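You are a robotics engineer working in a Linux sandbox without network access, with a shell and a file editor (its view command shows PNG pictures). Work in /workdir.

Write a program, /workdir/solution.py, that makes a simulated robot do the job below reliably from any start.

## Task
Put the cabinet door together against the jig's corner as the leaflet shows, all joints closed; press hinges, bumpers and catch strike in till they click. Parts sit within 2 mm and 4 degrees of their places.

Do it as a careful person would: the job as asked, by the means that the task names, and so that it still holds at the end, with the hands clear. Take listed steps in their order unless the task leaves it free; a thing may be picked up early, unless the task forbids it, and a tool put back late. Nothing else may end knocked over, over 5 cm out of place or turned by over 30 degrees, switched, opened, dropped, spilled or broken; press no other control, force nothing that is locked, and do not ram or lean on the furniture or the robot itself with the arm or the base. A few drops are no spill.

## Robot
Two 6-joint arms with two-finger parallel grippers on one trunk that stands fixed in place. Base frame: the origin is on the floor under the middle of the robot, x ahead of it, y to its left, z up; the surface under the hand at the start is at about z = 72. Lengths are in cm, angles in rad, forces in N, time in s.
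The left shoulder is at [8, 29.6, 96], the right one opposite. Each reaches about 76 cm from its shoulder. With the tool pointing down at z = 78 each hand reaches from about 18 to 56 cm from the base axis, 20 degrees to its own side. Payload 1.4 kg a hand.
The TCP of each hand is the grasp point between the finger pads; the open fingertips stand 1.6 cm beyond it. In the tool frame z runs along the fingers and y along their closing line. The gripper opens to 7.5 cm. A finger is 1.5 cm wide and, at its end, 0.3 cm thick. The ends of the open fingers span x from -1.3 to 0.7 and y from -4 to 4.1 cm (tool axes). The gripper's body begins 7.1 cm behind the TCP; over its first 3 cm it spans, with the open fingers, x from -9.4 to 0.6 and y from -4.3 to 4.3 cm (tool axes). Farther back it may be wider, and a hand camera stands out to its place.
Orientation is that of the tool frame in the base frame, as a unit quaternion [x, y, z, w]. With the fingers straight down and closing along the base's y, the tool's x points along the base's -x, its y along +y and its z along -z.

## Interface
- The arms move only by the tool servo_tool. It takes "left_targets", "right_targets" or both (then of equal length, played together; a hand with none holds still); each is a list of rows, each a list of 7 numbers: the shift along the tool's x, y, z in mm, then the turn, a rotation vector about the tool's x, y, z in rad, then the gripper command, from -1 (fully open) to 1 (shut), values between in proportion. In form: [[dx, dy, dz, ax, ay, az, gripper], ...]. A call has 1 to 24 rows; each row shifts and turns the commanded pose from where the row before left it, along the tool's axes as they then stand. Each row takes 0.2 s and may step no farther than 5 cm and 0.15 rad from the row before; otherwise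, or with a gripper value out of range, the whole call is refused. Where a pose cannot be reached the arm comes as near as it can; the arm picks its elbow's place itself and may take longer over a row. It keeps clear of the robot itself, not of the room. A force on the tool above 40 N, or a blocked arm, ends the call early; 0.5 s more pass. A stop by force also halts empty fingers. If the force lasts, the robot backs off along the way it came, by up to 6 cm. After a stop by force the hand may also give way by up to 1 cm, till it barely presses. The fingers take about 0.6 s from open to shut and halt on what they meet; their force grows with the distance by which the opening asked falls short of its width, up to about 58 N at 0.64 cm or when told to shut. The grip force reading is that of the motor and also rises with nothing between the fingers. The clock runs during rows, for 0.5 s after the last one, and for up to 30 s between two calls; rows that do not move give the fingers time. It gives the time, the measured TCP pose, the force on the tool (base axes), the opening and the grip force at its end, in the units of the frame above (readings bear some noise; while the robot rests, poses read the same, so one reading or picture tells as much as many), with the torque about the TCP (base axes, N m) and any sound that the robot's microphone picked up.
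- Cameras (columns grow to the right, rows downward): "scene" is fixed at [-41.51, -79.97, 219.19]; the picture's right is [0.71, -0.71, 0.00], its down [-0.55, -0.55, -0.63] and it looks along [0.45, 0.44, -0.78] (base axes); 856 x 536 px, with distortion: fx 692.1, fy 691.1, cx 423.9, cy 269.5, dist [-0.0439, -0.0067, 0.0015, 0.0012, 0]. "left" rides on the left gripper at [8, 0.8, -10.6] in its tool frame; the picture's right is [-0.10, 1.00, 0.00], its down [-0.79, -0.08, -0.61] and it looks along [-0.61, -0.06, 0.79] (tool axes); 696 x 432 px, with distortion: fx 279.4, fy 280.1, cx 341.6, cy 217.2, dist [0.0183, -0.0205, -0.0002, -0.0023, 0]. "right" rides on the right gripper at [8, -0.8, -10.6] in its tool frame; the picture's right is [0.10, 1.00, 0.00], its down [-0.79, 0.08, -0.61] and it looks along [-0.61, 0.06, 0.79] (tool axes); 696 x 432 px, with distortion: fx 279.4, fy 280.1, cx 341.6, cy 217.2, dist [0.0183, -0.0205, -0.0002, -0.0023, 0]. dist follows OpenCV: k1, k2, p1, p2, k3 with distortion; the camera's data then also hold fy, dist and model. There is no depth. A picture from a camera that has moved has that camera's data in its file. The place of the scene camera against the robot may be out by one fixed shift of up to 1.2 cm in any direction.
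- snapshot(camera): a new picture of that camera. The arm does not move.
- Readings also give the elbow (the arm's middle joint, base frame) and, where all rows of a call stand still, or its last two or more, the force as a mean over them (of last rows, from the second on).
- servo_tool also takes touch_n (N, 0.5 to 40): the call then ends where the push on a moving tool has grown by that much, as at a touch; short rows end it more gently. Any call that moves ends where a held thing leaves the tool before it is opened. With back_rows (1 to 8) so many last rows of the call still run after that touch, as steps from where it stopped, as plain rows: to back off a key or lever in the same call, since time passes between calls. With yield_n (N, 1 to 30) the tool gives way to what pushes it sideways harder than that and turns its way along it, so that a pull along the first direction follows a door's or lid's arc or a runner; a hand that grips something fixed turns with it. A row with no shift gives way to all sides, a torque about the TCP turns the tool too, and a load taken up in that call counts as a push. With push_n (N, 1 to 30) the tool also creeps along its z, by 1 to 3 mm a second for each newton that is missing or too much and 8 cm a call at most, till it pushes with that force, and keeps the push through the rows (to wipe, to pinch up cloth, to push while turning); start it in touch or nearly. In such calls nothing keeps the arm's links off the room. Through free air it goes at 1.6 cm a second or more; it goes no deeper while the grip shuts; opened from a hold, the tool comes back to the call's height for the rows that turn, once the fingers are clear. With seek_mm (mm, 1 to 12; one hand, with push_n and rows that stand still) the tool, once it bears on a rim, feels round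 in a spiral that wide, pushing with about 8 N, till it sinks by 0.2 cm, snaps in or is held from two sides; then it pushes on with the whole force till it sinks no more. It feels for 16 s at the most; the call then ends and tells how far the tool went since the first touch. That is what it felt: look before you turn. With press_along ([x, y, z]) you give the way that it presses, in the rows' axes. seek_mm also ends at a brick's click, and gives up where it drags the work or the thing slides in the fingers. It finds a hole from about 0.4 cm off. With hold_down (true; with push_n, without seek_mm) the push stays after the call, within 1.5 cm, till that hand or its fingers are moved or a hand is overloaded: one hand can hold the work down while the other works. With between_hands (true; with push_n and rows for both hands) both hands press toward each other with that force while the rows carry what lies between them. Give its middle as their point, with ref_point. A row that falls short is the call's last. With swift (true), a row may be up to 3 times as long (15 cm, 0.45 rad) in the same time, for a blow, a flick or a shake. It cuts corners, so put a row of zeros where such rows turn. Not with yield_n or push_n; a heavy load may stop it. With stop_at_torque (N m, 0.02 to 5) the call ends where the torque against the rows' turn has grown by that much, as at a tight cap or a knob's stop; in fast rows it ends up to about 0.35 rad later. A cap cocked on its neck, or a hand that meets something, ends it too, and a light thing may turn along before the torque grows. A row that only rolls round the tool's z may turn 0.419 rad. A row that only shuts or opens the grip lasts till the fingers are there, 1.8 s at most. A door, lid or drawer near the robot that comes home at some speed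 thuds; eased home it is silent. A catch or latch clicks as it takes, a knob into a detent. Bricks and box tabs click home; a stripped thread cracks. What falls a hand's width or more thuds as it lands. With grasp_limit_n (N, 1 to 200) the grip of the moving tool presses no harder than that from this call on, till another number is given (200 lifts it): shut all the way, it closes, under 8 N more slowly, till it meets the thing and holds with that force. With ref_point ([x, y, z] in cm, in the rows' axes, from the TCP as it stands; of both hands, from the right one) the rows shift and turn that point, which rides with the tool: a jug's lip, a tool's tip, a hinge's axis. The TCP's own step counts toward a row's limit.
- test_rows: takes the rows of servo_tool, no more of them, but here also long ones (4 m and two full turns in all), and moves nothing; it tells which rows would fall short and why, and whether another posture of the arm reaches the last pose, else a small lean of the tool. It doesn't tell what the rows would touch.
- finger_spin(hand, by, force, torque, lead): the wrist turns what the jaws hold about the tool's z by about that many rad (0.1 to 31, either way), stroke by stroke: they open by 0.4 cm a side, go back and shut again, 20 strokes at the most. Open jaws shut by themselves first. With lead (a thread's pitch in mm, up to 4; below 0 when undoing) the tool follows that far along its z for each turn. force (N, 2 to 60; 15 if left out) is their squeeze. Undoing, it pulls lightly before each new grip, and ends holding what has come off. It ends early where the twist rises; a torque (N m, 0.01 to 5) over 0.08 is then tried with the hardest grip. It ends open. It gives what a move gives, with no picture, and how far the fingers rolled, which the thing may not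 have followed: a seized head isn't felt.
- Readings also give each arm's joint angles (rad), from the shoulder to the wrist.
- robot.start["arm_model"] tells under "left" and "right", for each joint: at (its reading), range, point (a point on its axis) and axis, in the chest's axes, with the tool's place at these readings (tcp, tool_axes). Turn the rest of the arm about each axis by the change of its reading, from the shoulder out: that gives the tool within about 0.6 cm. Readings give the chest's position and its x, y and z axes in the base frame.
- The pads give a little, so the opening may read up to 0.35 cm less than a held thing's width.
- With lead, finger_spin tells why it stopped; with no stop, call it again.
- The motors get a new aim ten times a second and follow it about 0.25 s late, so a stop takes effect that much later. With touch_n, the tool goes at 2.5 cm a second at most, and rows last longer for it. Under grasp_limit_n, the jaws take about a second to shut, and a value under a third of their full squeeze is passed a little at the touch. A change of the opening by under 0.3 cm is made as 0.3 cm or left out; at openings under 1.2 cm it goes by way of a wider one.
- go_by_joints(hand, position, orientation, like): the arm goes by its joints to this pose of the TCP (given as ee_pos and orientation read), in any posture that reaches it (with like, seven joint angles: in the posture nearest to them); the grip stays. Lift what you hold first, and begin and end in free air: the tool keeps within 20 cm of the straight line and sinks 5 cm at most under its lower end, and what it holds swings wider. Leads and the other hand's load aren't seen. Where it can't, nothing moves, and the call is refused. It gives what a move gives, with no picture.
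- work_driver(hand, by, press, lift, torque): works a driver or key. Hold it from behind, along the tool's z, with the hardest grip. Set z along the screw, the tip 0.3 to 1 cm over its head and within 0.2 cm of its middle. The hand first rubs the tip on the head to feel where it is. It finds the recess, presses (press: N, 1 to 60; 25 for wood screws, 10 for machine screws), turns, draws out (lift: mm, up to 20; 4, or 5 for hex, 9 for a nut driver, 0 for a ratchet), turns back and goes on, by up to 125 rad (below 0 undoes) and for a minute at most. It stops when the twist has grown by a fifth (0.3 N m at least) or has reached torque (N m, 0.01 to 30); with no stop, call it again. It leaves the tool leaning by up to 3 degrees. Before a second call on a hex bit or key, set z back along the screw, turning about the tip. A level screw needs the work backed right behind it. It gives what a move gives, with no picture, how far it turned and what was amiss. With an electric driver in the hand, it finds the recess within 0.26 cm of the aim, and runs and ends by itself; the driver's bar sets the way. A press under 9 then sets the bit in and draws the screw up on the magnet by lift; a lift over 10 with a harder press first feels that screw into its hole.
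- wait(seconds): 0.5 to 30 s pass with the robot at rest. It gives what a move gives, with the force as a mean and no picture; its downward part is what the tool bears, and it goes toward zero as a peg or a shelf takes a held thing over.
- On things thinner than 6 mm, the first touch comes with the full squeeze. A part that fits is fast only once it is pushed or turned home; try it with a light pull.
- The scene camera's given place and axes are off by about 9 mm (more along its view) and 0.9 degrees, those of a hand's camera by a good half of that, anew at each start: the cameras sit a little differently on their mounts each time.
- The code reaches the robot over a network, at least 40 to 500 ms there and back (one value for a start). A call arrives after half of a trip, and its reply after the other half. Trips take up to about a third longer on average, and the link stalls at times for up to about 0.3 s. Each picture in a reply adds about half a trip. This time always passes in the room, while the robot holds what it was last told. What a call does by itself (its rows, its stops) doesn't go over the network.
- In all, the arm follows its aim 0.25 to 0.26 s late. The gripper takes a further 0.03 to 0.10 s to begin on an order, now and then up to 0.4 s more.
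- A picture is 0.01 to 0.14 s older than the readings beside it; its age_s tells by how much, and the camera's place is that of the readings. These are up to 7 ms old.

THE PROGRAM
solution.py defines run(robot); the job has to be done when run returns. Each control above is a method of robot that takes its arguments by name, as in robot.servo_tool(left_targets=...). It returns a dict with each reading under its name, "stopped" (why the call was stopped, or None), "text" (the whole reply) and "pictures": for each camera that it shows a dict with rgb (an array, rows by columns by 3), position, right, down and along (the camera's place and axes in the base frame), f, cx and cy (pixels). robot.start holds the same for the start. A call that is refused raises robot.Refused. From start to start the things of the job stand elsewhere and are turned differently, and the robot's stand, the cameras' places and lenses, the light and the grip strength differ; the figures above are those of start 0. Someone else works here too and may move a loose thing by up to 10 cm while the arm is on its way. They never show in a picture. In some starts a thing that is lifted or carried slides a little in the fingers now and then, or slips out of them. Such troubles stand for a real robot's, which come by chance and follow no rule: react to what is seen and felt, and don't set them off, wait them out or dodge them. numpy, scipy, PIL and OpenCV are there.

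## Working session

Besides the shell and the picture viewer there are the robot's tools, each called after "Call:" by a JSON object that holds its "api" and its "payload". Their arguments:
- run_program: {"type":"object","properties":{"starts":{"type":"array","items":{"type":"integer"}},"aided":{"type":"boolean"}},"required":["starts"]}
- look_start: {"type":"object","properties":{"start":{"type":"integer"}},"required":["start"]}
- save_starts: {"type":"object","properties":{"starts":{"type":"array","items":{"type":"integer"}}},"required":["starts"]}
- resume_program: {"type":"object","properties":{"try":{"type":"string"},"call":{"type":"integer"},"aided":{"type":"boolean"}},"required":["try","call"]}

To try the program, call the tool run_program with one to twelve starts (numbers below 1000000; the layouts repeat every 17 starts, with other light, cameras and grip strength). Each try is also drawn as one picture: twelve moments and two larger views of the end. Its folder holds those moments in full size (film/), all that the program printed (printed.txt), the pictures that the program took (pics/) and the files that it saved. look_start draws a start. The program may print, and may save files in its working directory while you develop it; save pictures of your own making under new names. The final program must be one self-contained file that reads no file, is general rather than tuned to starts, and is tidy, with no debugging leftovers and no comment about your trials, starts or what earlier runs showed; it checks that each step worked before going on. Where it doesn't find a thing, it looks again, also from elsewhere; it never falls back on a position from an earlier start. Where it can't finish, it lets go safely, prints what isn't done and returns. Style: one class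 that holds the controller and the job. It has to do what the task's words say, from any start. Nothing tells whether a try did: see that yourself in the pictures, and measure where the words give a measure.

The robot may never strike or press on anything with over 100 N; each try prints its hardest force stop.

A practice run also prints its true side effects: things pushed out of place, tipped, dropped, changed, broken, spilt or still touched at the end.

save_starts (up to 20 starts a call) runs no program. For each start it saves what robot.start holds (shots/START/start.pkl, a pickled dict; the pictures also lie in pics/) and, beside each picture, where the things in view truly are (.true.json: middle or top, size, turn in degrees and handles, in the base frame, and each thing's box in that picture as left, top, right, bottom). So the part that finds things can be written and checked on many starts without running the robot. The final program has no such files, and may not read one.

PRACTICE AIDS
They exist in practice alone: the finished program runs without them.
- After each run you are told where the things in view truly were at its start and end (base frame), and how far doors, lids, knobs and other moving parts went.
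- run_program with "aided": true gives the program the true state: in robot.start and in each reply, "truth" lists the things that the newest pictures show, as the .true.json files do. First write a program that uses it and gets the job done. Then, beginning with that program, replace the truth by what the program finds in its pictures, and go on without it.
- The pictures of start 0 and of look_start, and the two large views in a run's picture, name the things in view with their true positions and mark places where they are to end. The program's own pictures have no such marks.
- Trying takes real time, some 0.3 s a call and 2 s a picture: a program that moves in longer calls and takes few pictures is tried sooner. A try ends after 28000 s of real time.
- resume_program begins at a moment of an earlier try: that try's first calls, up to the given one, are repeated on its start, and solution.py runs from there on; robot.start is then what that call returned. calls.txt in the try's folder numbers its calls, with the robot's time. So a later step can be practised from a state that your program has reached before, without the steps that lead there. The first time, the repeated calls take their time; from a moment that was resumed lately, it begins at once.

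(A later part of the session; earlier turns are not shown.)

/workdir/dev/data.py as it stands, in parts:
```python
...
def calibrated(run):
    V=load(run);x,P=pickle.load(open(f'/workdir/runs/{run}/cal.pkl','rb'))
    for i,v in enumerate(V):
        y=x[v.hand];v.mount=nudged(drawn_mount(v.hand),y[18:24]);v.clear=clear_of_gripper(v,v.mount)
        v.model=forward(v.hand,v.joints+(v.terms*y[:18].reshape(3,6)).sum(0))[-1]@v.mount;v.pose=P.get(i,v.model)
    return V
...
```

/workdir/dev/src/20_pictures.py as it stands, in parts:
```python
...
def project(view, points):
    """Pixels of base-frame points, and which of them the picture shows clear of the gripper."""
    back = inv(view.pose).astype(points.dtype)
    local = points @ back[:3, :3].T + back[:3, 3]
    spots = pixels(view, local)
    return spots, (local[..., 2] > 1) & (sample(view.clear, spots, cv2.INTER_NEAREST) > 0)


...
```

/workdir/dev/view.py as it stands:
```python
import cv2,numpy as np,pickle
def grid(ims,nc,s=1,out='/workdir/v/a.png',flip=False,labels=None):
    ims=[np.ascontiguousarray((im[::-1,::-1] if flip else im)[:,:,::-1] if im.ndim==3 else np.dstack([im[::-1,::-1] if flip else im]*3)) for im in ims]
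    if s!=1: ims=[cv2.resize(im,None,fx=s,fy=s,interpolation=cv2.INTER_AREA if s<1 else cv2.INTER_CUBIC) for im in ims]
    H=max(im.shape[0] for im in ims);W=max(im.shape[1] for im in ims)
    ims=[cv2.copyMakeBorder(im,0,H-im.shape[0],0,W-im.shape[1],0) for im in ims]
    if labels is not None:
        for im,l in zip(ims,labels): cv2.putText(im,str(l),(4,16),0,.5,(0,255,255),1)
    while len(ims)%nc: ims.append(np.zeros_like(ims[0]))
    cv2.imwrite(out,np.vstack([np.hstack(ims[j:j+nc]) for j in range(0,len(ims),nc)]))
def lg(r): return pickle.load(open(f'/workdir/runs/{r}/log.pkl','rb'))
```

```bash
cd /workdir/dev; python -c "
from data import *
V=calibrated('006_start1');ims=[]
def crop(v,p,r,s):
    u=project(v,np.array([p],float))[0][0].astype(int);im=cv2.copyMakeBorder(v.rgb,r,r,r,r,0)[u[1]:u[1]+2*r,u[0]:u[0]+2*r];return cv2.resize(im,(s,s),interpolation=cv2.INTER_CUBIC)
for v in V:
    if v.tag=='hingeup': ims.append(crop(v,[54.3,-20.,75],90,520))
V=calibrated('006_start16')
for v in V:
    if v.tag=='hinge': ims.append(crop(v,[50.5,-29.8,73.2],90,520))
show(ims,3,flip=True)
"
```

```text
(no output)
```

View /workdir/v/a.png

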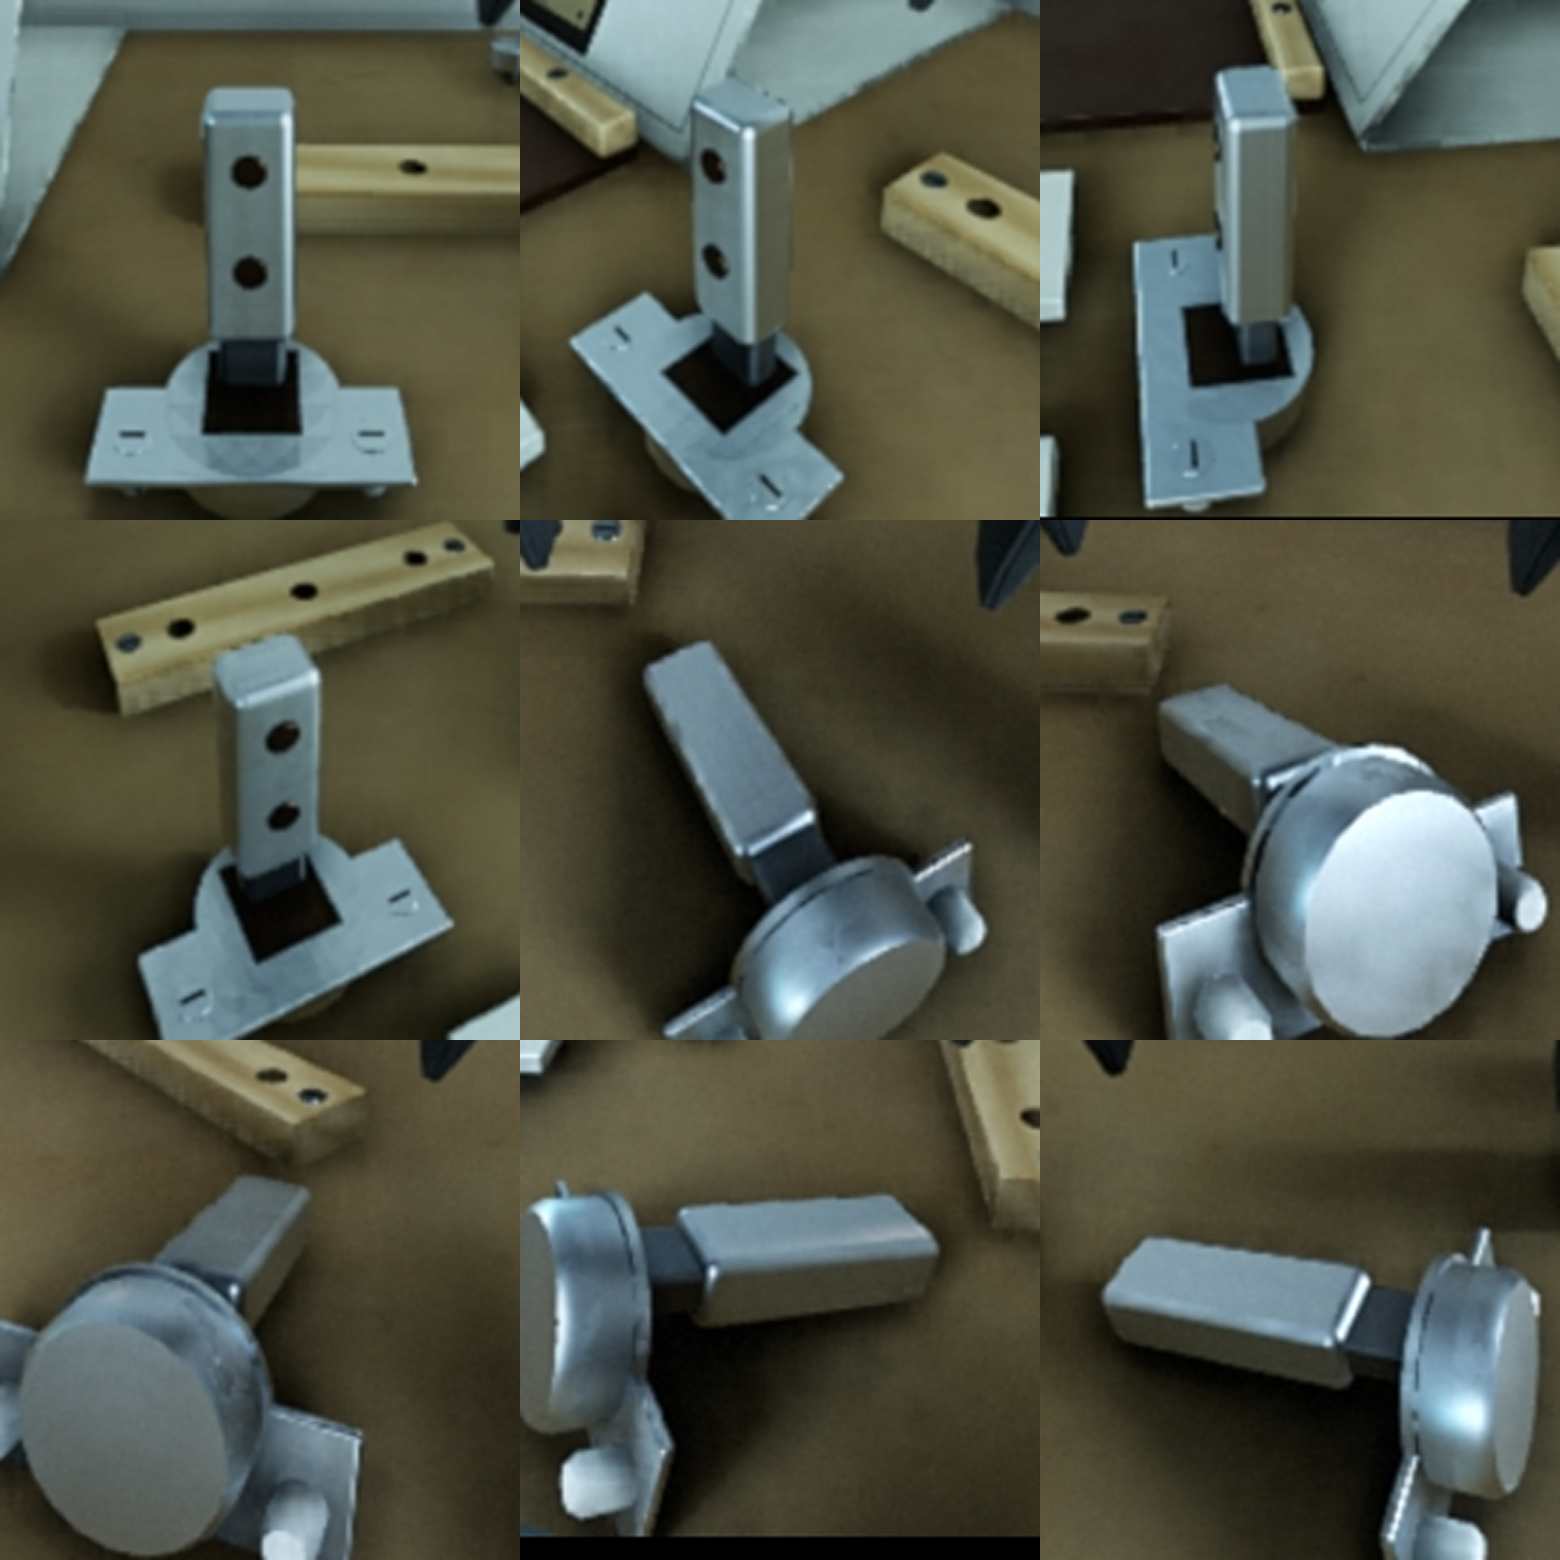

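```bash
cd /workdir; ls; ls dev dev/src runs; cat dev/build.sh; cat dev/src/00_head.py dev/src/10_robot.py
```

```text
dev
pics
runs
shots
solution.py
start0
v
dev:
G.pkl
__pycache__
an1.py
an2.py
ba0.py
ba1.py
build.sh
cam.py
core0.py
data.py
devbot.py
door.py
e1.pkl
e2.pkl
ev1.py
ev2.py
fin2.py
fin3.py
finger.py
fingers.pkl
fit0.py
kin.py
lay.py
o1.txt
o2.txt
proxy.py
src
t1.py
t2.py
t3.py
t4.py
view.py
w1.pkl
w1.txt
w2.pkl
w2.txt
wide.py

dev/src:
00_head.py
10_robot.py
20_pictures.py
25_fit.py

runs:
002_start1
003_start14
005_start14
005_start16
005_start26
006_start1
006_start16
007_start0
007_start1
007_start10
007_start11
007_start2
007_start3
007_start4
007_start5
007_start6
007_start7
007_start8
007_start9
cat /workdir/dev/src/*.py > /workdir/dev/door.py
"""Puts the plank door together in its jig and presses its hardware in.

Lengths are in cm. A pose is a 4 x 4 matrix in the base frame; most functions also take stacks of them.
The arms' readings are a few degrees off, so the job begins by calibrating both arms and their cameras
from pictures. Every part is then found in pictures, carried, pushed home and measured again.
"""
import itertools
from types import SimpleNamespace

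import cv2
import numpy as np
from scipy import ndimage, optimize, sparse
from scipy.sparse.csgraph import connected_components
from scipy.spatial.transform import Rotation

X, Y, Z = np.eye(3)


# ---------------------------------------------------------------- poses

def pose(shift=(0, 0, 0), turn=(0, 0, 0)):
    """The pose with this position and rotation vector."""
    shift, turn = np.broadcast_arrays(np.asarray(shift, float), np.asarray(turn, float))
    frame = np.zeros(shift.shape[:-1] + (4, 4))
    frame[..., :3, :3] = Rotation.from_rotvec(np.array(turn).reshape(-1, 3)).as_matrix().reshape(shift.shape + (3,))
    frame[..., :3, 3] = shift
    frame[..., 3, 3] = 1
    return frame


def turned(axis, degrees):
    return pose(turn=np.multiply.outer(np.radians(degrees), axis))


def inv(frame):
    back = np.zeros_like(frame)
    back[..., :3, :3] = np.swapaxes(frame[..., :3, :3], -1, -2)
    back[..., :3, 3:] = -back[..., :3, :3] @ frame[..., :3, 3:]
    back[..., 3, 3] = 1
    return back


def apply(frame, points):
    return np.asarray(points) @ np.swapaxes(frame[..., :3, :3], -1, -2) + frame[..., None, :3, 3]


def rotvec(frame):
    return Rotation.from_matrix(frame[..., :3, :3].reshape(-1, 3, 3)).as_rotvec().reshape(frame.shape[:-2] + (3,))


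def nudged(frame, twist):
    """The pose shifted and turned about its own origin, both in base axes."""
    moved = pose(turn=twist[..., 3:]) @ frame
    moved[..., :3, 3] = frame[..., :3, 3] + twist[..., :3]
    return moved


def twist_between(start, end):
    return np.concatenate([end[..., :3, 3] - start[..., :3, 3], rotvec(end @ inv(start))], -1)


def length(vectors):
    return np.linalg.norm(vectors, axis=-1)


def unit(vectors):
    return vectors / np.maximum(length(vectors), 1e-9)[..., None]


def grid(*axes):
    """All combinations of the given coordinates, one to a row."""
    return np.stack(np.meshgrid(*axes, indexing="ij"), -1).reshape(-1, len(axes)).astype(float)


# ---------------------------------------------------------------- the robot (the right arm mirrors the left)

HANDS = {"left": 1, "right": -1}
LINKS = np.array([[6, 30, 96], [2, 0, 0], [0, 0, 26.4], [24.5, 0, 6], [0, 0, -7.4], [0, 0, 0]])
AXES = np.array([-Z, Y, Y, Y, X, Z])
ZEROS = np.array([0, 0, 1, 1, 1, 0]) * np.pi / 2
LIMITS = np.array([[-2.583, -1.536, 0.3, -1.536, 0.035, -2.059], [3.019, 2.059, 3.054, 1.536, 3.107, 2.059]])
WRIST = np.array([-4.4, 0, -16.63])
LINK_WEIGHTS = 9.8 * np.array([1.5, 1.0, 0.45, 0.4, 0.7])
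DOWN = turned(Y, 180)
FULL_OPENING = 7.5

# A finger's sections: z, the x of its sloping edge, and its thickness. Its straight edge lies at FINGER_FRONT.
FINGER_FRONT = 0.57
FINGER = np.array([[1.6, -0.9, 0.27], [0.9, -1.2, 0.38], [-0.4, -2.3, 0.57], [-1.6, -3.4, 0.86], [-2.4, -4.2, 1.15],
                   [-6.0, -8.4, 2.5], [-7.1, -9.4, 2.6]])
# Straight edges of the fingers' outline as the left camera sees it: the finger's side and two points.
FINGER_EDGES = np.array([
    [-1, 0.609, -2.380, -5.216, 0.603, -0.888, -1.665], [-1, 0.575, -0.625, -0.594, 0.578, -0.273, 1.335],
    [-1, -1.188, 0.000, 0.785, -3.973, -0.163, -2.320], [-1, 0.421, -2.475, -6.256, -1.277, -2.474, -6.257],
    [1, 0.568, 0.874, -1.566, 0.570, 2.175, -4.661], [1, 0.547, 0.292, 1.336, 0.554, 0.602, -0.407],
    [1, -1.033, -0.007, 0.949, -3.364, 0.107, -1.641], [1, 0.387, 2.465, -5.747, 0.389, 2.466, -6.721],
    [1, 0.153, 2.531, -6.939, -0.582, 2.537, -6.935], [1, 0.628, -1.481, -6.440, 0.611, -2.730, -6.430]])

# Each joint truly stands off its reading by a constant, by its give under load and by its backlash.
JOINT_ERRORS = np.array([[0] * 6, [0, 5e-4, 7e-4, 8e-3, 11e-3, 9e-3], [24e-4, 5e-4, 5e-4, 10e-4, 15e-4, 5e-4]])
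JOINT_ERROR_SPREAD = np.array([[1e-4, 0.007, 0.007, 0.035, 0.035, 0.035], [1e-4] * 3 + [1e-3] * 3, [4e-4] * 6])
MOUNT_SPREAD = np.repeat([0.8, 0.012], 3)


def mirrored(hand, frame):
    flip = np.array([1, HANDS[hand], 1, 1])
    return frame * flip * flip[:, None]


def aimed(x, y, z, yaw=0, pitch=0, lean=0):
    """A tool pose: fingers down, then leant to the left, pitched outward and turned about the vertical."""
    return pose([x, y, z]) @ turned(Z, yaw) @ turned(Y, -pitch) @ turned(X, lean) @ DOWN


def drawn_mount(hand):
    """The camera's pose in the tool frame by the robot's data."""
    side = HANDS[hand]
    right, along = np.array([-0.0975 * side, 0.9952, 0]), np.array([-0.6083, -0.0596 * side, 0.7915])
    axes = np.column_stack([right, np.cross(along, right), along])
    return pose([8, 0.8 * side, -10.6], Rotation.from_matrix(axes).as_rotvec())


def forward(hand, joints):
    """The frames of the six joints and of the tool."""
    frame, frames = np.eye(4), []
    for i in range(6):
        frame = frame @ pose(LINKS[i], np.multiply.outer(joints[..., i] - ZEROS[i], AXES[i]))
        frames.append(frame)
    frames.append(frame @ DOWN @ pose(-WRIST))
    return mirrored(hand, np.stack(frames, -3))


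def inverse(hand, tool):
    """The joint angles for a tool pose, elbow up. Out of reach, the elbow's angle falls outside its limits."""
    link = mirrored(hand, tool) @ pose(WRIST) @ DOWN
    x, y, z = np.moveaxis(link[..., :3, 3] - LINKS[0], -1, 0)
    swing = -np.arctan2(y, x)
    wrist = pose(turn=np.multiply.outer(swing, Z)) @ link
    pitch = np.arctan2(wrist[..., 0, 2], wrist[..., 2, 2])
    out = np.hypot(x, y) - LINKS[1, 0] - LINKS[4, 2] * np.sin(pitch)
    up = z - LINKS[4, 2] * np.cos(pitch)
    upper, fore = length(LINKS[2]), length(LINKS[3])
    bend = np.arccos(np.clip((out ** 2 + up ** 2 - upper ** 2 - fore ** 2) / (2 * upper * fore), -1, 1))
    lift = np.arctan2(out, up) - np.arctan2(fore * np.sin(bend), upper + fore * np.cos(bend))
    elbow = bend + np.arctan2(LINKS[3, 2], LINKS[3, 0])
    side = np.pi / 2 - np.arcsin(np.clip(wrist[..., 1, 2], -1, 1))
    roll = np.arctan2(wrist[..., 1, 0], wrist[..., 1, 1])
    return np.stack([swing, lift, elbow, pitch + np.pi - lift - elbow, side, roll], -1)


def slack(joints):
    """How far the joint nearest to a limit is from it."""
    return np.minimum(joints - LIMITS[0], LIMITS[1] - joints).min(-1)


def jacobian(hand, frames, point):
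    """For each joint, the twist that it gives to a point riding with the tool."""
    axes = HANDS[hand] * np.einsum("...jik,jk->...ji", frames[..., :6, :3, :3], AXES * [1, HANDS[hand], 1])
    return np.concatenate([np.cross(axes, point[..., None, :] - frames[..., :6, :3, 3]), axes], -1)


def error_terms(hand, joints, drift):
    """What JOINT_ERRORS are multiplied by; drift is the way that each joint last moved."""
    frames = forward(hand, joints)
    origins = frames[..., :3, 3]
    centres = [(origins[..., i, :] + origins[..., i + 1, :]) / 2 for i in range(1, 5)]
    centres.append(apply(frames[..., 6, :, :], [[WRIST[0], 0, -10]])[..., 0, :])
    torque = -sum(weight / 100 * jacobian(hand, frames, centre)[..., 2] * (np.arange(6) <= i + 1)
                  for i, (weight, centre) in enumerate(zip(LINK_WEIGHTS, centres)))
    return np.stack([np.ones_like(torque), torque, np.clip(torque / 0.05 - drift, -1, 1)], -2)


def finger_points(opening, sections=FINGER, across=(0, 1)):
    """Points on the outer and inner faces of both fingers, in the tool frame."""
    points = np.array([[FINGER_FRONT + (back - FINGER_FRONT) * part, opening / 2 + layer * thickness * (1 - part / 2), z]
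                       for z, back, thickness in sections for part in across for layer in (0, 1)])
    return np.stack([points, points * [1, -1, 1]])
```

```bash
cd /workdir; cat dev/src/20_pictures.py dev/src/25_fit.py
```

```text
# ---------------------------------------------------------------- pictures

def pixels(view, local):
    """Where points given in the camera's frame appear in its picture."""
    depth = np.maximum(local[..., 2], 0.5)
    x, y = local[..., 0] / depth, local[..., 1] / depth
    k1, k2, p1, p2 = view.distortion[:4].tolist()
    r = np.minimum(x * x + y * y, 3.2)
    gain = 1 + r * (k1 + r * k2)
    (fx, _, cx), (_, fy, cy) = view.lens[:2].tolist()
    return np.stack([fx * (x * gain + 2 * p1 * x * y + p2 * (r + 2 * x * x)) + cx,
                     fy * (y * gain + p1 * (r + 2 * y * y) + 2 * p2 * x * y) + cy], -1).astype(np.float32)


def sample(image, spots, mode=cv2.INTER_LINEAR):
    """The image's values at these pixel positions; zero outside it."""
    flat = spots.reshape(-1, 2).astype(np.float32)
    padded = np.concatenate([flat, np.zeros((1024 - len(flat) % 1024, 2), np.float32)]).reshape(-1, 1024, 2)
    values = cv2.remap(image, padded, None, mode).reshape(-1, *image.shape[2:])[:len(flat)]
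    return values.reshape(spots.shape[:-1] + image.shape[2:])


def project(view, points):
    """Pixels of base-frame points, and which of them the picture shows clear of the gripper."""
    back = inv(view.pose).astype(points.dtype)
    local = points @ back[:3, :3].T + back[:3, 3]
    spots = pixels(view, local)
    return spots, (local[..., 2] > 1) & (sample(view.clear, spots, cv2.INTER_NEAREST) > 0)


def rays(view, spots):
    """Directions of these pixels in the camera's frame, at unit depth."""
    flat = cv2.undistortPointsIter(np.asarray(spots, float).reshape(-1, 1, 2), view.lens, view.distortion, None, None,
                                   (cv2.TERM_CRITERIA_COUNT, 20, 0)).reshape(-1, 2)
    return np.column_stack([flat, np.ones(len(flat))])


def paint(image, view, pieces, value, margin=0):
    """Fills in the outlines of convex pieces given in the camera's frame."""
    for piece in pieces:
        outline = cv2.convexHull(np.round(pixels(view, piece) * 8).astype(np.int32))
        cv2.fillConvexPoly(image, outline, value, shift=3)
        if margin:
            cv2.polylines(image, [outline], True, value, 2 * margin, shift=3)
    return image


def clear_of_gripper(view, mount):
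    """The mask of pixels that show neither the camera's own gripper nor the lens's rim."""
    rows, columns = view.rgb.shape[:2]
    mask = np.zeros((rows, columns), np.uint8)
    cv2.circle(mask, (columns // 2, rows // 2), int(1.3 * view.lens[0, 0]), 1, -1)
    mask[:2], mask[-2:], mask[:, :2], mask[:, -2:] = 0, 0, 0, 0
    pieces = [side for i in range(len(FINGER) - 1) for side in finger_points(view.opening, FINGER[i:i + 2])]
    pieces.append(grid([-9.4, 0.8], [-4.6, 4.6], [-9, -6.3]))
    return paint(mask, view, [apply(inv(mount), piece) for piece in pieces], 0, margin=3)


def plane(low, high, step, z):
    """A level grid of points, x along the rows and y along the columns."""
    xs, ys = np.arange(low[0], high[0], step), np.arange(low[1], high[1], step)
    return grid(xs, ys, [z]).astype(np.float32).reshape(len(xs), len(ys), 3)


# ---------------------------------------------------------------- calibration

def outline_distance(rgb):
    """Signed distance in pixels to the outline of the dark gripper before a light wall, at threefold size."""
    grey = cv2.resize(rgb.mean(2, dtype=np.float32), None, fx=3, fy=3, interpolation=cv2.INTER_CUBIC)
    split = cv2.threshold(rgb.mean(2).astype(np.uint8), 0, 1, cv2.THRESH_OTSU)[0]
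    low, high = (cv2.blur(spread(grey, np.ones((25, 25))), (9, 9)) for spread in (cv2.erode, cv2.dilate))
    dark = grey < np.where((low < split) & (high > split) & (high - low > 70), (low + high) / 2, split)
    outlines = cv2.findContours(dark.astype(np.uint8), cv2.RETR_EXTERNAL, cv2.CHAIN_APPROX_NONE)[0]
    inside = cv2.drawContours(np.zeros(dark.shape, np.uint8), [max(outlines, key=cv2.contourArea)], -1, 1, -1)
    distance = cv2.distanceTransform(1 - inside, cv2.DIST_L2, 5) - cv2.distanceTransform(inside, cv2.DIST_L2, 5)
    return cv2.GaussianBlur(distance + inside - np.float32(0.5), (0, 0), 1.2) / 3


def mount_from_fingers(hand, views):
    """The twist from the drawn to the true camera mount by the fingers' outline, and the misfit in pixels."""
    maps = [outline_distance(view.rgb) for view in views]
    along = np.linspace(0, 1, 7)[:, None, None]
    edges = FINGER_EDGES[:, 1:4] * (1 - along) + FINGER_EDGES[:, 4:] * along

    def misfit(scaled):
        back, parts = inv(nudged(drawn_mount(hand), scaled * MOUNT_SPREAD)), []
        for view, distance in zip(views, maps):
            points = (edges + FINGER_EDGES[:, :1] * view.opening / 2 * Y).reshape(-1, 3) * [1, HANDS[hand], 1]
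            spots = pixels(view, apply(back, points)) * 3 + 1
            parts.append(ndimage.map_coordinates(distance, spots.T[::-1], order=1, mode="nearest"))
        return np.concatenate(parts + [0.3 * scaled])

    def slopes(scaled):
        return optimize.approx_fprime(scaled, misfit, 0.01)

    fit = optimize.least_squares(misfit, np.zeros(6), slopes, loss="soft_l1", f_scale=0.5)
    return fit.x * MOUNT_SPREAD, np.percentile(np.abs(fit.fun), 80)


def matched_features(views, level):
    """Features of the bench in all views: the view and the ray of each, and the pairs that look alike."""
    sift = cv2.SIFT_create(contrastThreshold=0.015, edgeThreshold=6, enable_precise_upscale=True)
    found = []
    for view in views:
        y = view.pose[1, 3]
        points = plane([14, y - 33], [76, y + 33], 0.12, level)
        spots, seen = project(view, points)
        flat = sample(cv2.cvtColor(view.rgb, cv2.COLOR_RGB2GRAY), spots, cv2.INTER_CUBIC)
        keys = sift.detect(flat, cv2.erode(seen.astype(np.uint8), np.ones((11, 11))))
        keys = [cv2.KeyPoint(*key.pt, key.size, 0, key.response, key.octave)
                for key in {key.pt: key for key in keys if key.size < 12}.values()]
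        looks = sift.compute(flat, keys)[1]
        at = np.array([key.pt for key in keys])
        places = points[0, 0] + np.column_stack([at[:, ::-1] * 0.12, np.zeros(len(at))])
        found.append((places, rays(view, project(view, places)[0]), np.sqrt(looks / looks.sum(1, keepdims=True))))
    first = np.cumsum([0] + [len(places) for places, _, _ in found])
    pairs = []
    for (i, a), (j, b) in itertools.combinations(enumerate(found), 2):
        alike = (a[2] @ b[2].T) * (length(a[0][:, None] - b[0]) < 8)
        rows, best = np.arange(len(alike)), alike.argmax(1)
        second, top = np.partition(alike, -2)[:, -2:].T
        good = (alike.argmax(0)[best] == rows) & (top > 0.9) & (1 - top < 0.55 * (1 - second))
        if good.sum() >= 8:
            pairs.append(np.column_stack([first[i] + rows[good], first[j] + best[good]]))
    owners = np.repeat(np.arange(len(views)), np.diff(first))
    return owners, np.concatenate([ray for _, ray, _ in found]), np.concatenate(pairs)


def modelled_cameras(views, state):
    """Camera poses and their derivatives by the state: the joints' errors, the mount's, then a twist for each view."""
    hand = views[0].hand
    terms = np.array([view.terms for view in views])
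    frames = forward(hand, np.array([view.joints for view in views]) + (terms * state[:18].reshape(3, 6)).sum(1))
    cameras = frames[:, -1] @ nudged(drawn_mount(hand), state[18:24])
    by_joints = np.tile(jacobian(hand, frames, cameras[:, :3, 3]).transpose(0, 2, 1), 3) * terms.reshape(-1, 1, 18)
    slopes = np.concatenate([by_joints, np.kron(np.eye(2), frames[:, -1, :3, :3])], 2).reshape(-1, 24)
    return nudged(cameras, state[24:].reshape(-1, 6)), np.hstack([slopes, np.eye(len(slopes))])


def adjust_bundle(views, state, prior, spread, sightings, level, level_spread, scales):
    """Fits the state and the landmarks to sightings (view, landmark, ray); returns them and each misfit in pixels."""
    owners, marks, directions = sightings
    count, rows, focal = marks.max() + 1, np.arange(len(marks) + 1), views[0].lens[0, 0]
    cameras = modelled_cameras(views, state)[0][owners]
    sight = np.einsum("nij,nj->ni", cameras[:, :3, :3], directions)
    hits = cameras[:, :3, 3] + sight * ((level - cameras[:, 2, 3]) / sight[:, 2])[:, None]
    points = np.column_stack([np.bincount(marks, column) / np.bincount(marks) for column in hits.T])
    for scale in scales:
        cameras, slopes = modelled_cameras(views, state)
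        turn, reach = cameras[owners, :3, :3], points[marks] - cameras[owners, :3, 3]
        local = np.einsum("nji,nj->ni", turn, reach)
        image = local[:, :2] / local[:, 2:]
        error = (directions[:, :2] - image) * focal
        weight = 2 / scale / np.sqrt(1 + (length(error) / scale) ** 2)
        by_point = (np.eye(3)[:2] - image[:, :, None] * Z) @ turn.transpose(0, 2, 1)
        by_point *= (weight * focal / local[:, 2])[:, None, None]
        by_camera = np.concatenate([-by_point, np.cross(by_point, reach[:, None])], 2)
        blocks = np.tile(np.diag([0.01, 0.01, level_spread ** -2]), (count, 1, 1))
        np.add.at(blocks, marks, by_point.transpose(0, 2, 1) @ by_point)
        undo = sparse.bsr_matrix((np.linalg.inv(blocks), np.arange(count), np.arange(count + 1)))
        by_point = sparse.bsr_matrix((by_point, marks, rows))
        by_camera = sparse.bsr_matrix((by_camera, owners, rows), (2 * len(marks), 6 * len(views)))
        pull, mixed = (error * weight[:, None]).ravel(), by_camera.T @ by_point
        point_pull = by_point.T @ pull + np.outer(level - points[:, 2], Z).ravel() / level_spread ** 2
        normal = slopes.T @ (by_camera.T @ by_camera - mixed @ undo @ mixed.T).toarray() @ slopes
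        drive = slopes.T @ (by_camera.T @ pull - mixed @ (undo @ point_pull))
        step = np.linalg.solve(normal + np.diag(spread ** -2), drive + (prior - state) / spread ** 2)
        state = state + step
        points += (undo @ (point_pull - mixed.T @ (slopes @ step))).reshape(-1, 3)
    return state, points, length(error)


def calibration(views, mount, mount_spread, level):
    """The state of modelled_cameras that explains one arm's views, and the median misfit in pixels."""
    prior = np.r_[JOINT_ERRORS.ravel(), mount, np.zeros(6 * len(views))]
    spread = np.r_[JOINT_ERROR_SPREAD.ravel(), mount_spread, np.tile(np.repeat([0.03, 0.0008], 3), len(views))]
    owners, directions, pairs = matched_features(views, level)
    ends = pairs.ravel()
    sightings = owners[ends], np.arange(len(ends)) // 2, directions[ends]
    state, points, misfit = adjust_bundle(views, prior, prior, spread, sightings, level, 1.0, np.geomspace(60, 3, 9))
    pairs = pairs[(misfit.reshape(-1, 2).max(1) < 2.5) & (np.abs(points[:, 2] - level) < 3)]
    tracks = connected_components(sparse.coo_matrix((np.ones(len(pairs)), pairs.T), (len(owners),) * 2), False)[1]
    sizes, seen_from = np.bincount(tracks), np.bincount(np.unique(np.column_stack([tracks, owners]), axis=0)[:, 0])
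    keep = ((sizes >= 3) & (sizes == seen_from))[tracks]
    sightings = owners[keep], np.unique(tracks[keep], return_inverse=True)[1], directions[keep]
    scales = np.r_[np.geomspace(4, 0.6, 6), [0.6] * 5]
    state, _, misfit = adjust_bundle(views, state, prior, spread, sightings, level, 100.0, scales)
    return state, np.median(misfit)


# ---------------------------------------------------------------- fitting a part's edges to pictures

def rim(corners, spacing=0.45, trim=0.25):
    """Points and directions along a polygon's sides. Seen from above, the part lies to their left."""
    corners, rows = np.asarray(corners, float), []
    for start, end in zip(corners, np.roll(corners, -1, 0)):
        span = length(end - start)
        places = np.linspace(trim, span - trim, int(span / spacing) + 1) if span > 3 * trim else [span / 2]
        rows += [[start + (end - start) * place / span, (end - start) / span] for place in places]
    return np.array(rows)


def silhouette(view, pieces, local):
    """Points and directions, in the part's frame, along the outline of its convex pieces at this pose."""
    flats = [pixels(view, apply(local, piece)) for piece in pieces]
    hulls = [cv2.convexHull(flat, clockwise=True, returnPoints=False)[:, 0] for flat in flats]
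    rows = []
    for i, (piece, flat, hull) in enumerate(zip(pieces, flats, hulls)):
        ring = np.append(hull, hull[0])
        travelled = np.r_[0, np.cumsum(length(np.diff(flat[ring], axis=0)))]
        marks = np.arange(1, travelled[-1], max(3, travelled[-1] / 60))
        side = np.searchsorted(travelled, marks) - 1
        direction = np.diff(piece[ring], axis=0)[side]
        points = piece[ring[side]] + direction * ((marks - travelled[side]) / np.diff(travelled)[side])[:, None]
        spots, outside = pixels(view, apply(local, points)), np.ones(len(points), bool)
        for j, other in enumerate(hulls):
            if j != i:
                corners = flats[j][other]
                inward = unit(np.roll(corners, -1, 0) - corners)[:, ::-1] * [1, -1]
                outside &= ((spots[:, None] - corners) * inward).sum(2).min(1) < -1
        rows.append(np.stack([points, unit(direction)], 1)[outside])
    return np.concatenate(rows)


def edge_matches(view, shape, frame, reach):
    """Looks across each visible edge of the model, this many cm either way, for steps in the picture's colour.

    Returns the edges' points, pixels and outward normals, and for each its steps' offsets and strengths.
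    """
    local = inv(view.pose) @ frame
    edges = silhouette(view, shape.pieces, local) if shape.rims is None else shape.rims
    points = apply(frame, edges[:, 0])
    spots, seen = project(view, points)
    along = unit(project(view, apply(frame, edges[:, 0] + 0.05 * edges[:, 1]))[0] - spots)
    normals = along[:, ::-1] * [-1, 1]
    span = np.clip(reach * view.lens[0, 0] / length(local[:3, 3]), 3, 24)
    offsets = np.arange(-round(span) - 1, round(span) + 1.1, 0.5)
    lines = spots[:, None] + normals[:, None] * offsets[:, None]
    profile = np.mean([sample(view.rgb, lines + along[:, None] * k) for k in (-1.2, 0, 1.2)], 0)
    steps = (profile[:, 3:] - profile[:, :-3]) / 1.5
    slope = length(steps) if shape.tint is None else np.maximum(-steps @ shape.tint, 0.3 * length(steps))
    before, peak, after = slope[:, :-2], slope[:, 1:-1], slope[:, 2:]
    strength = peak ** 3 / (peak ** 3 + 8 ** 3) * (peak >= before) * (peak > after)
    strength *= sample(view.clear, lines[:, 2:-3], cv2.INTER_NEAREST)
    if shape.rims is not None:
        strength[:, 1:] *= np.cumprod(1 - 0.6 * strength, 1)[:, :-1]
    found = offsets[2:-3] + 0.25 + 0.25 * np.clip((after - before) / (2 * peak - before - after + 1e-6), -1, 1)
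    return edges[seen, 0], spots[seen], normals[seen], found[seen], strength[seen]


def fit_edges(shape, guess, views, freedom, reach=0.6):
    """The pose near the guess at which the shape's edges lie on the pictures', and the share of them that do.

    The rows of freedom are the twists by which the guess may be off.
    """
    state = np.zeros(len(freedom))
    for span, blurs in ((reach, (0.6, 0.4, 0.25)), (reach / 2, (0.3, 0.15, 0.1)), (0.15, (0.1, 0.1))):
        matches = [edge_matches(view, shape, nudged(guess, state @ freedom), span) for view in views]
        for blur in blurs:
            frame, normal, drive, hits = nudged(guess, state @ freedom), np.eye(len(state)), -state, []
            for view, (points, spots, normals, found, strength) in zip(views, matches):
                if not len(points):
                    continue
                moved = apply(nudged(frame, np.r_[[0 * freedom[0]], 0.01 * freedom]), points)
                across = ((pixels(view, apply(inv(view.pose), moved)) - spots) * normals).sum(2)
                scale = view.lens[0, 0] / length(moved[0] - view.pose[:3, 3])
                gaps = found - across[0, :, None]
                likely = strength * np.exp(-0.5 * (gaps / np.maximum(blur * span * scale, 0.8)[:, None]) ** 2)
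                weight = likely.sum(1) / (likely.sum(1) + 0.1) / (1 + (0.06 * scale) ** 2)
                error = (likely * gaps).sum(1) / (likely.sum(1) + 1e-9)
                slopes = (across[1:] - across[0]) / 0.01
                normal, drive = normal + slopes * weight @ slopes.T, drive + slopes @ (weight * error)
                hits.append(np.minimum(2 * (strength * (np.abs(gaps) < np.maximum(1.2, 0.07 * scale)[:, None])).sum(1), 1))
            state = state + np.linalg.solve(normal, drive)
    hits = np.concatenate(hits + [np.zeros(5)])
    return nudged(guess, state @ freedom), hits.mean()


def freedom(shift, height, tilt, yaw):
    """How far a pose may be off: level shift and height in cm, tilt and yaw in degrees."""
    return np.diag([shift, shift, height, *np.radians([tilt, tilt, yaw])])
```

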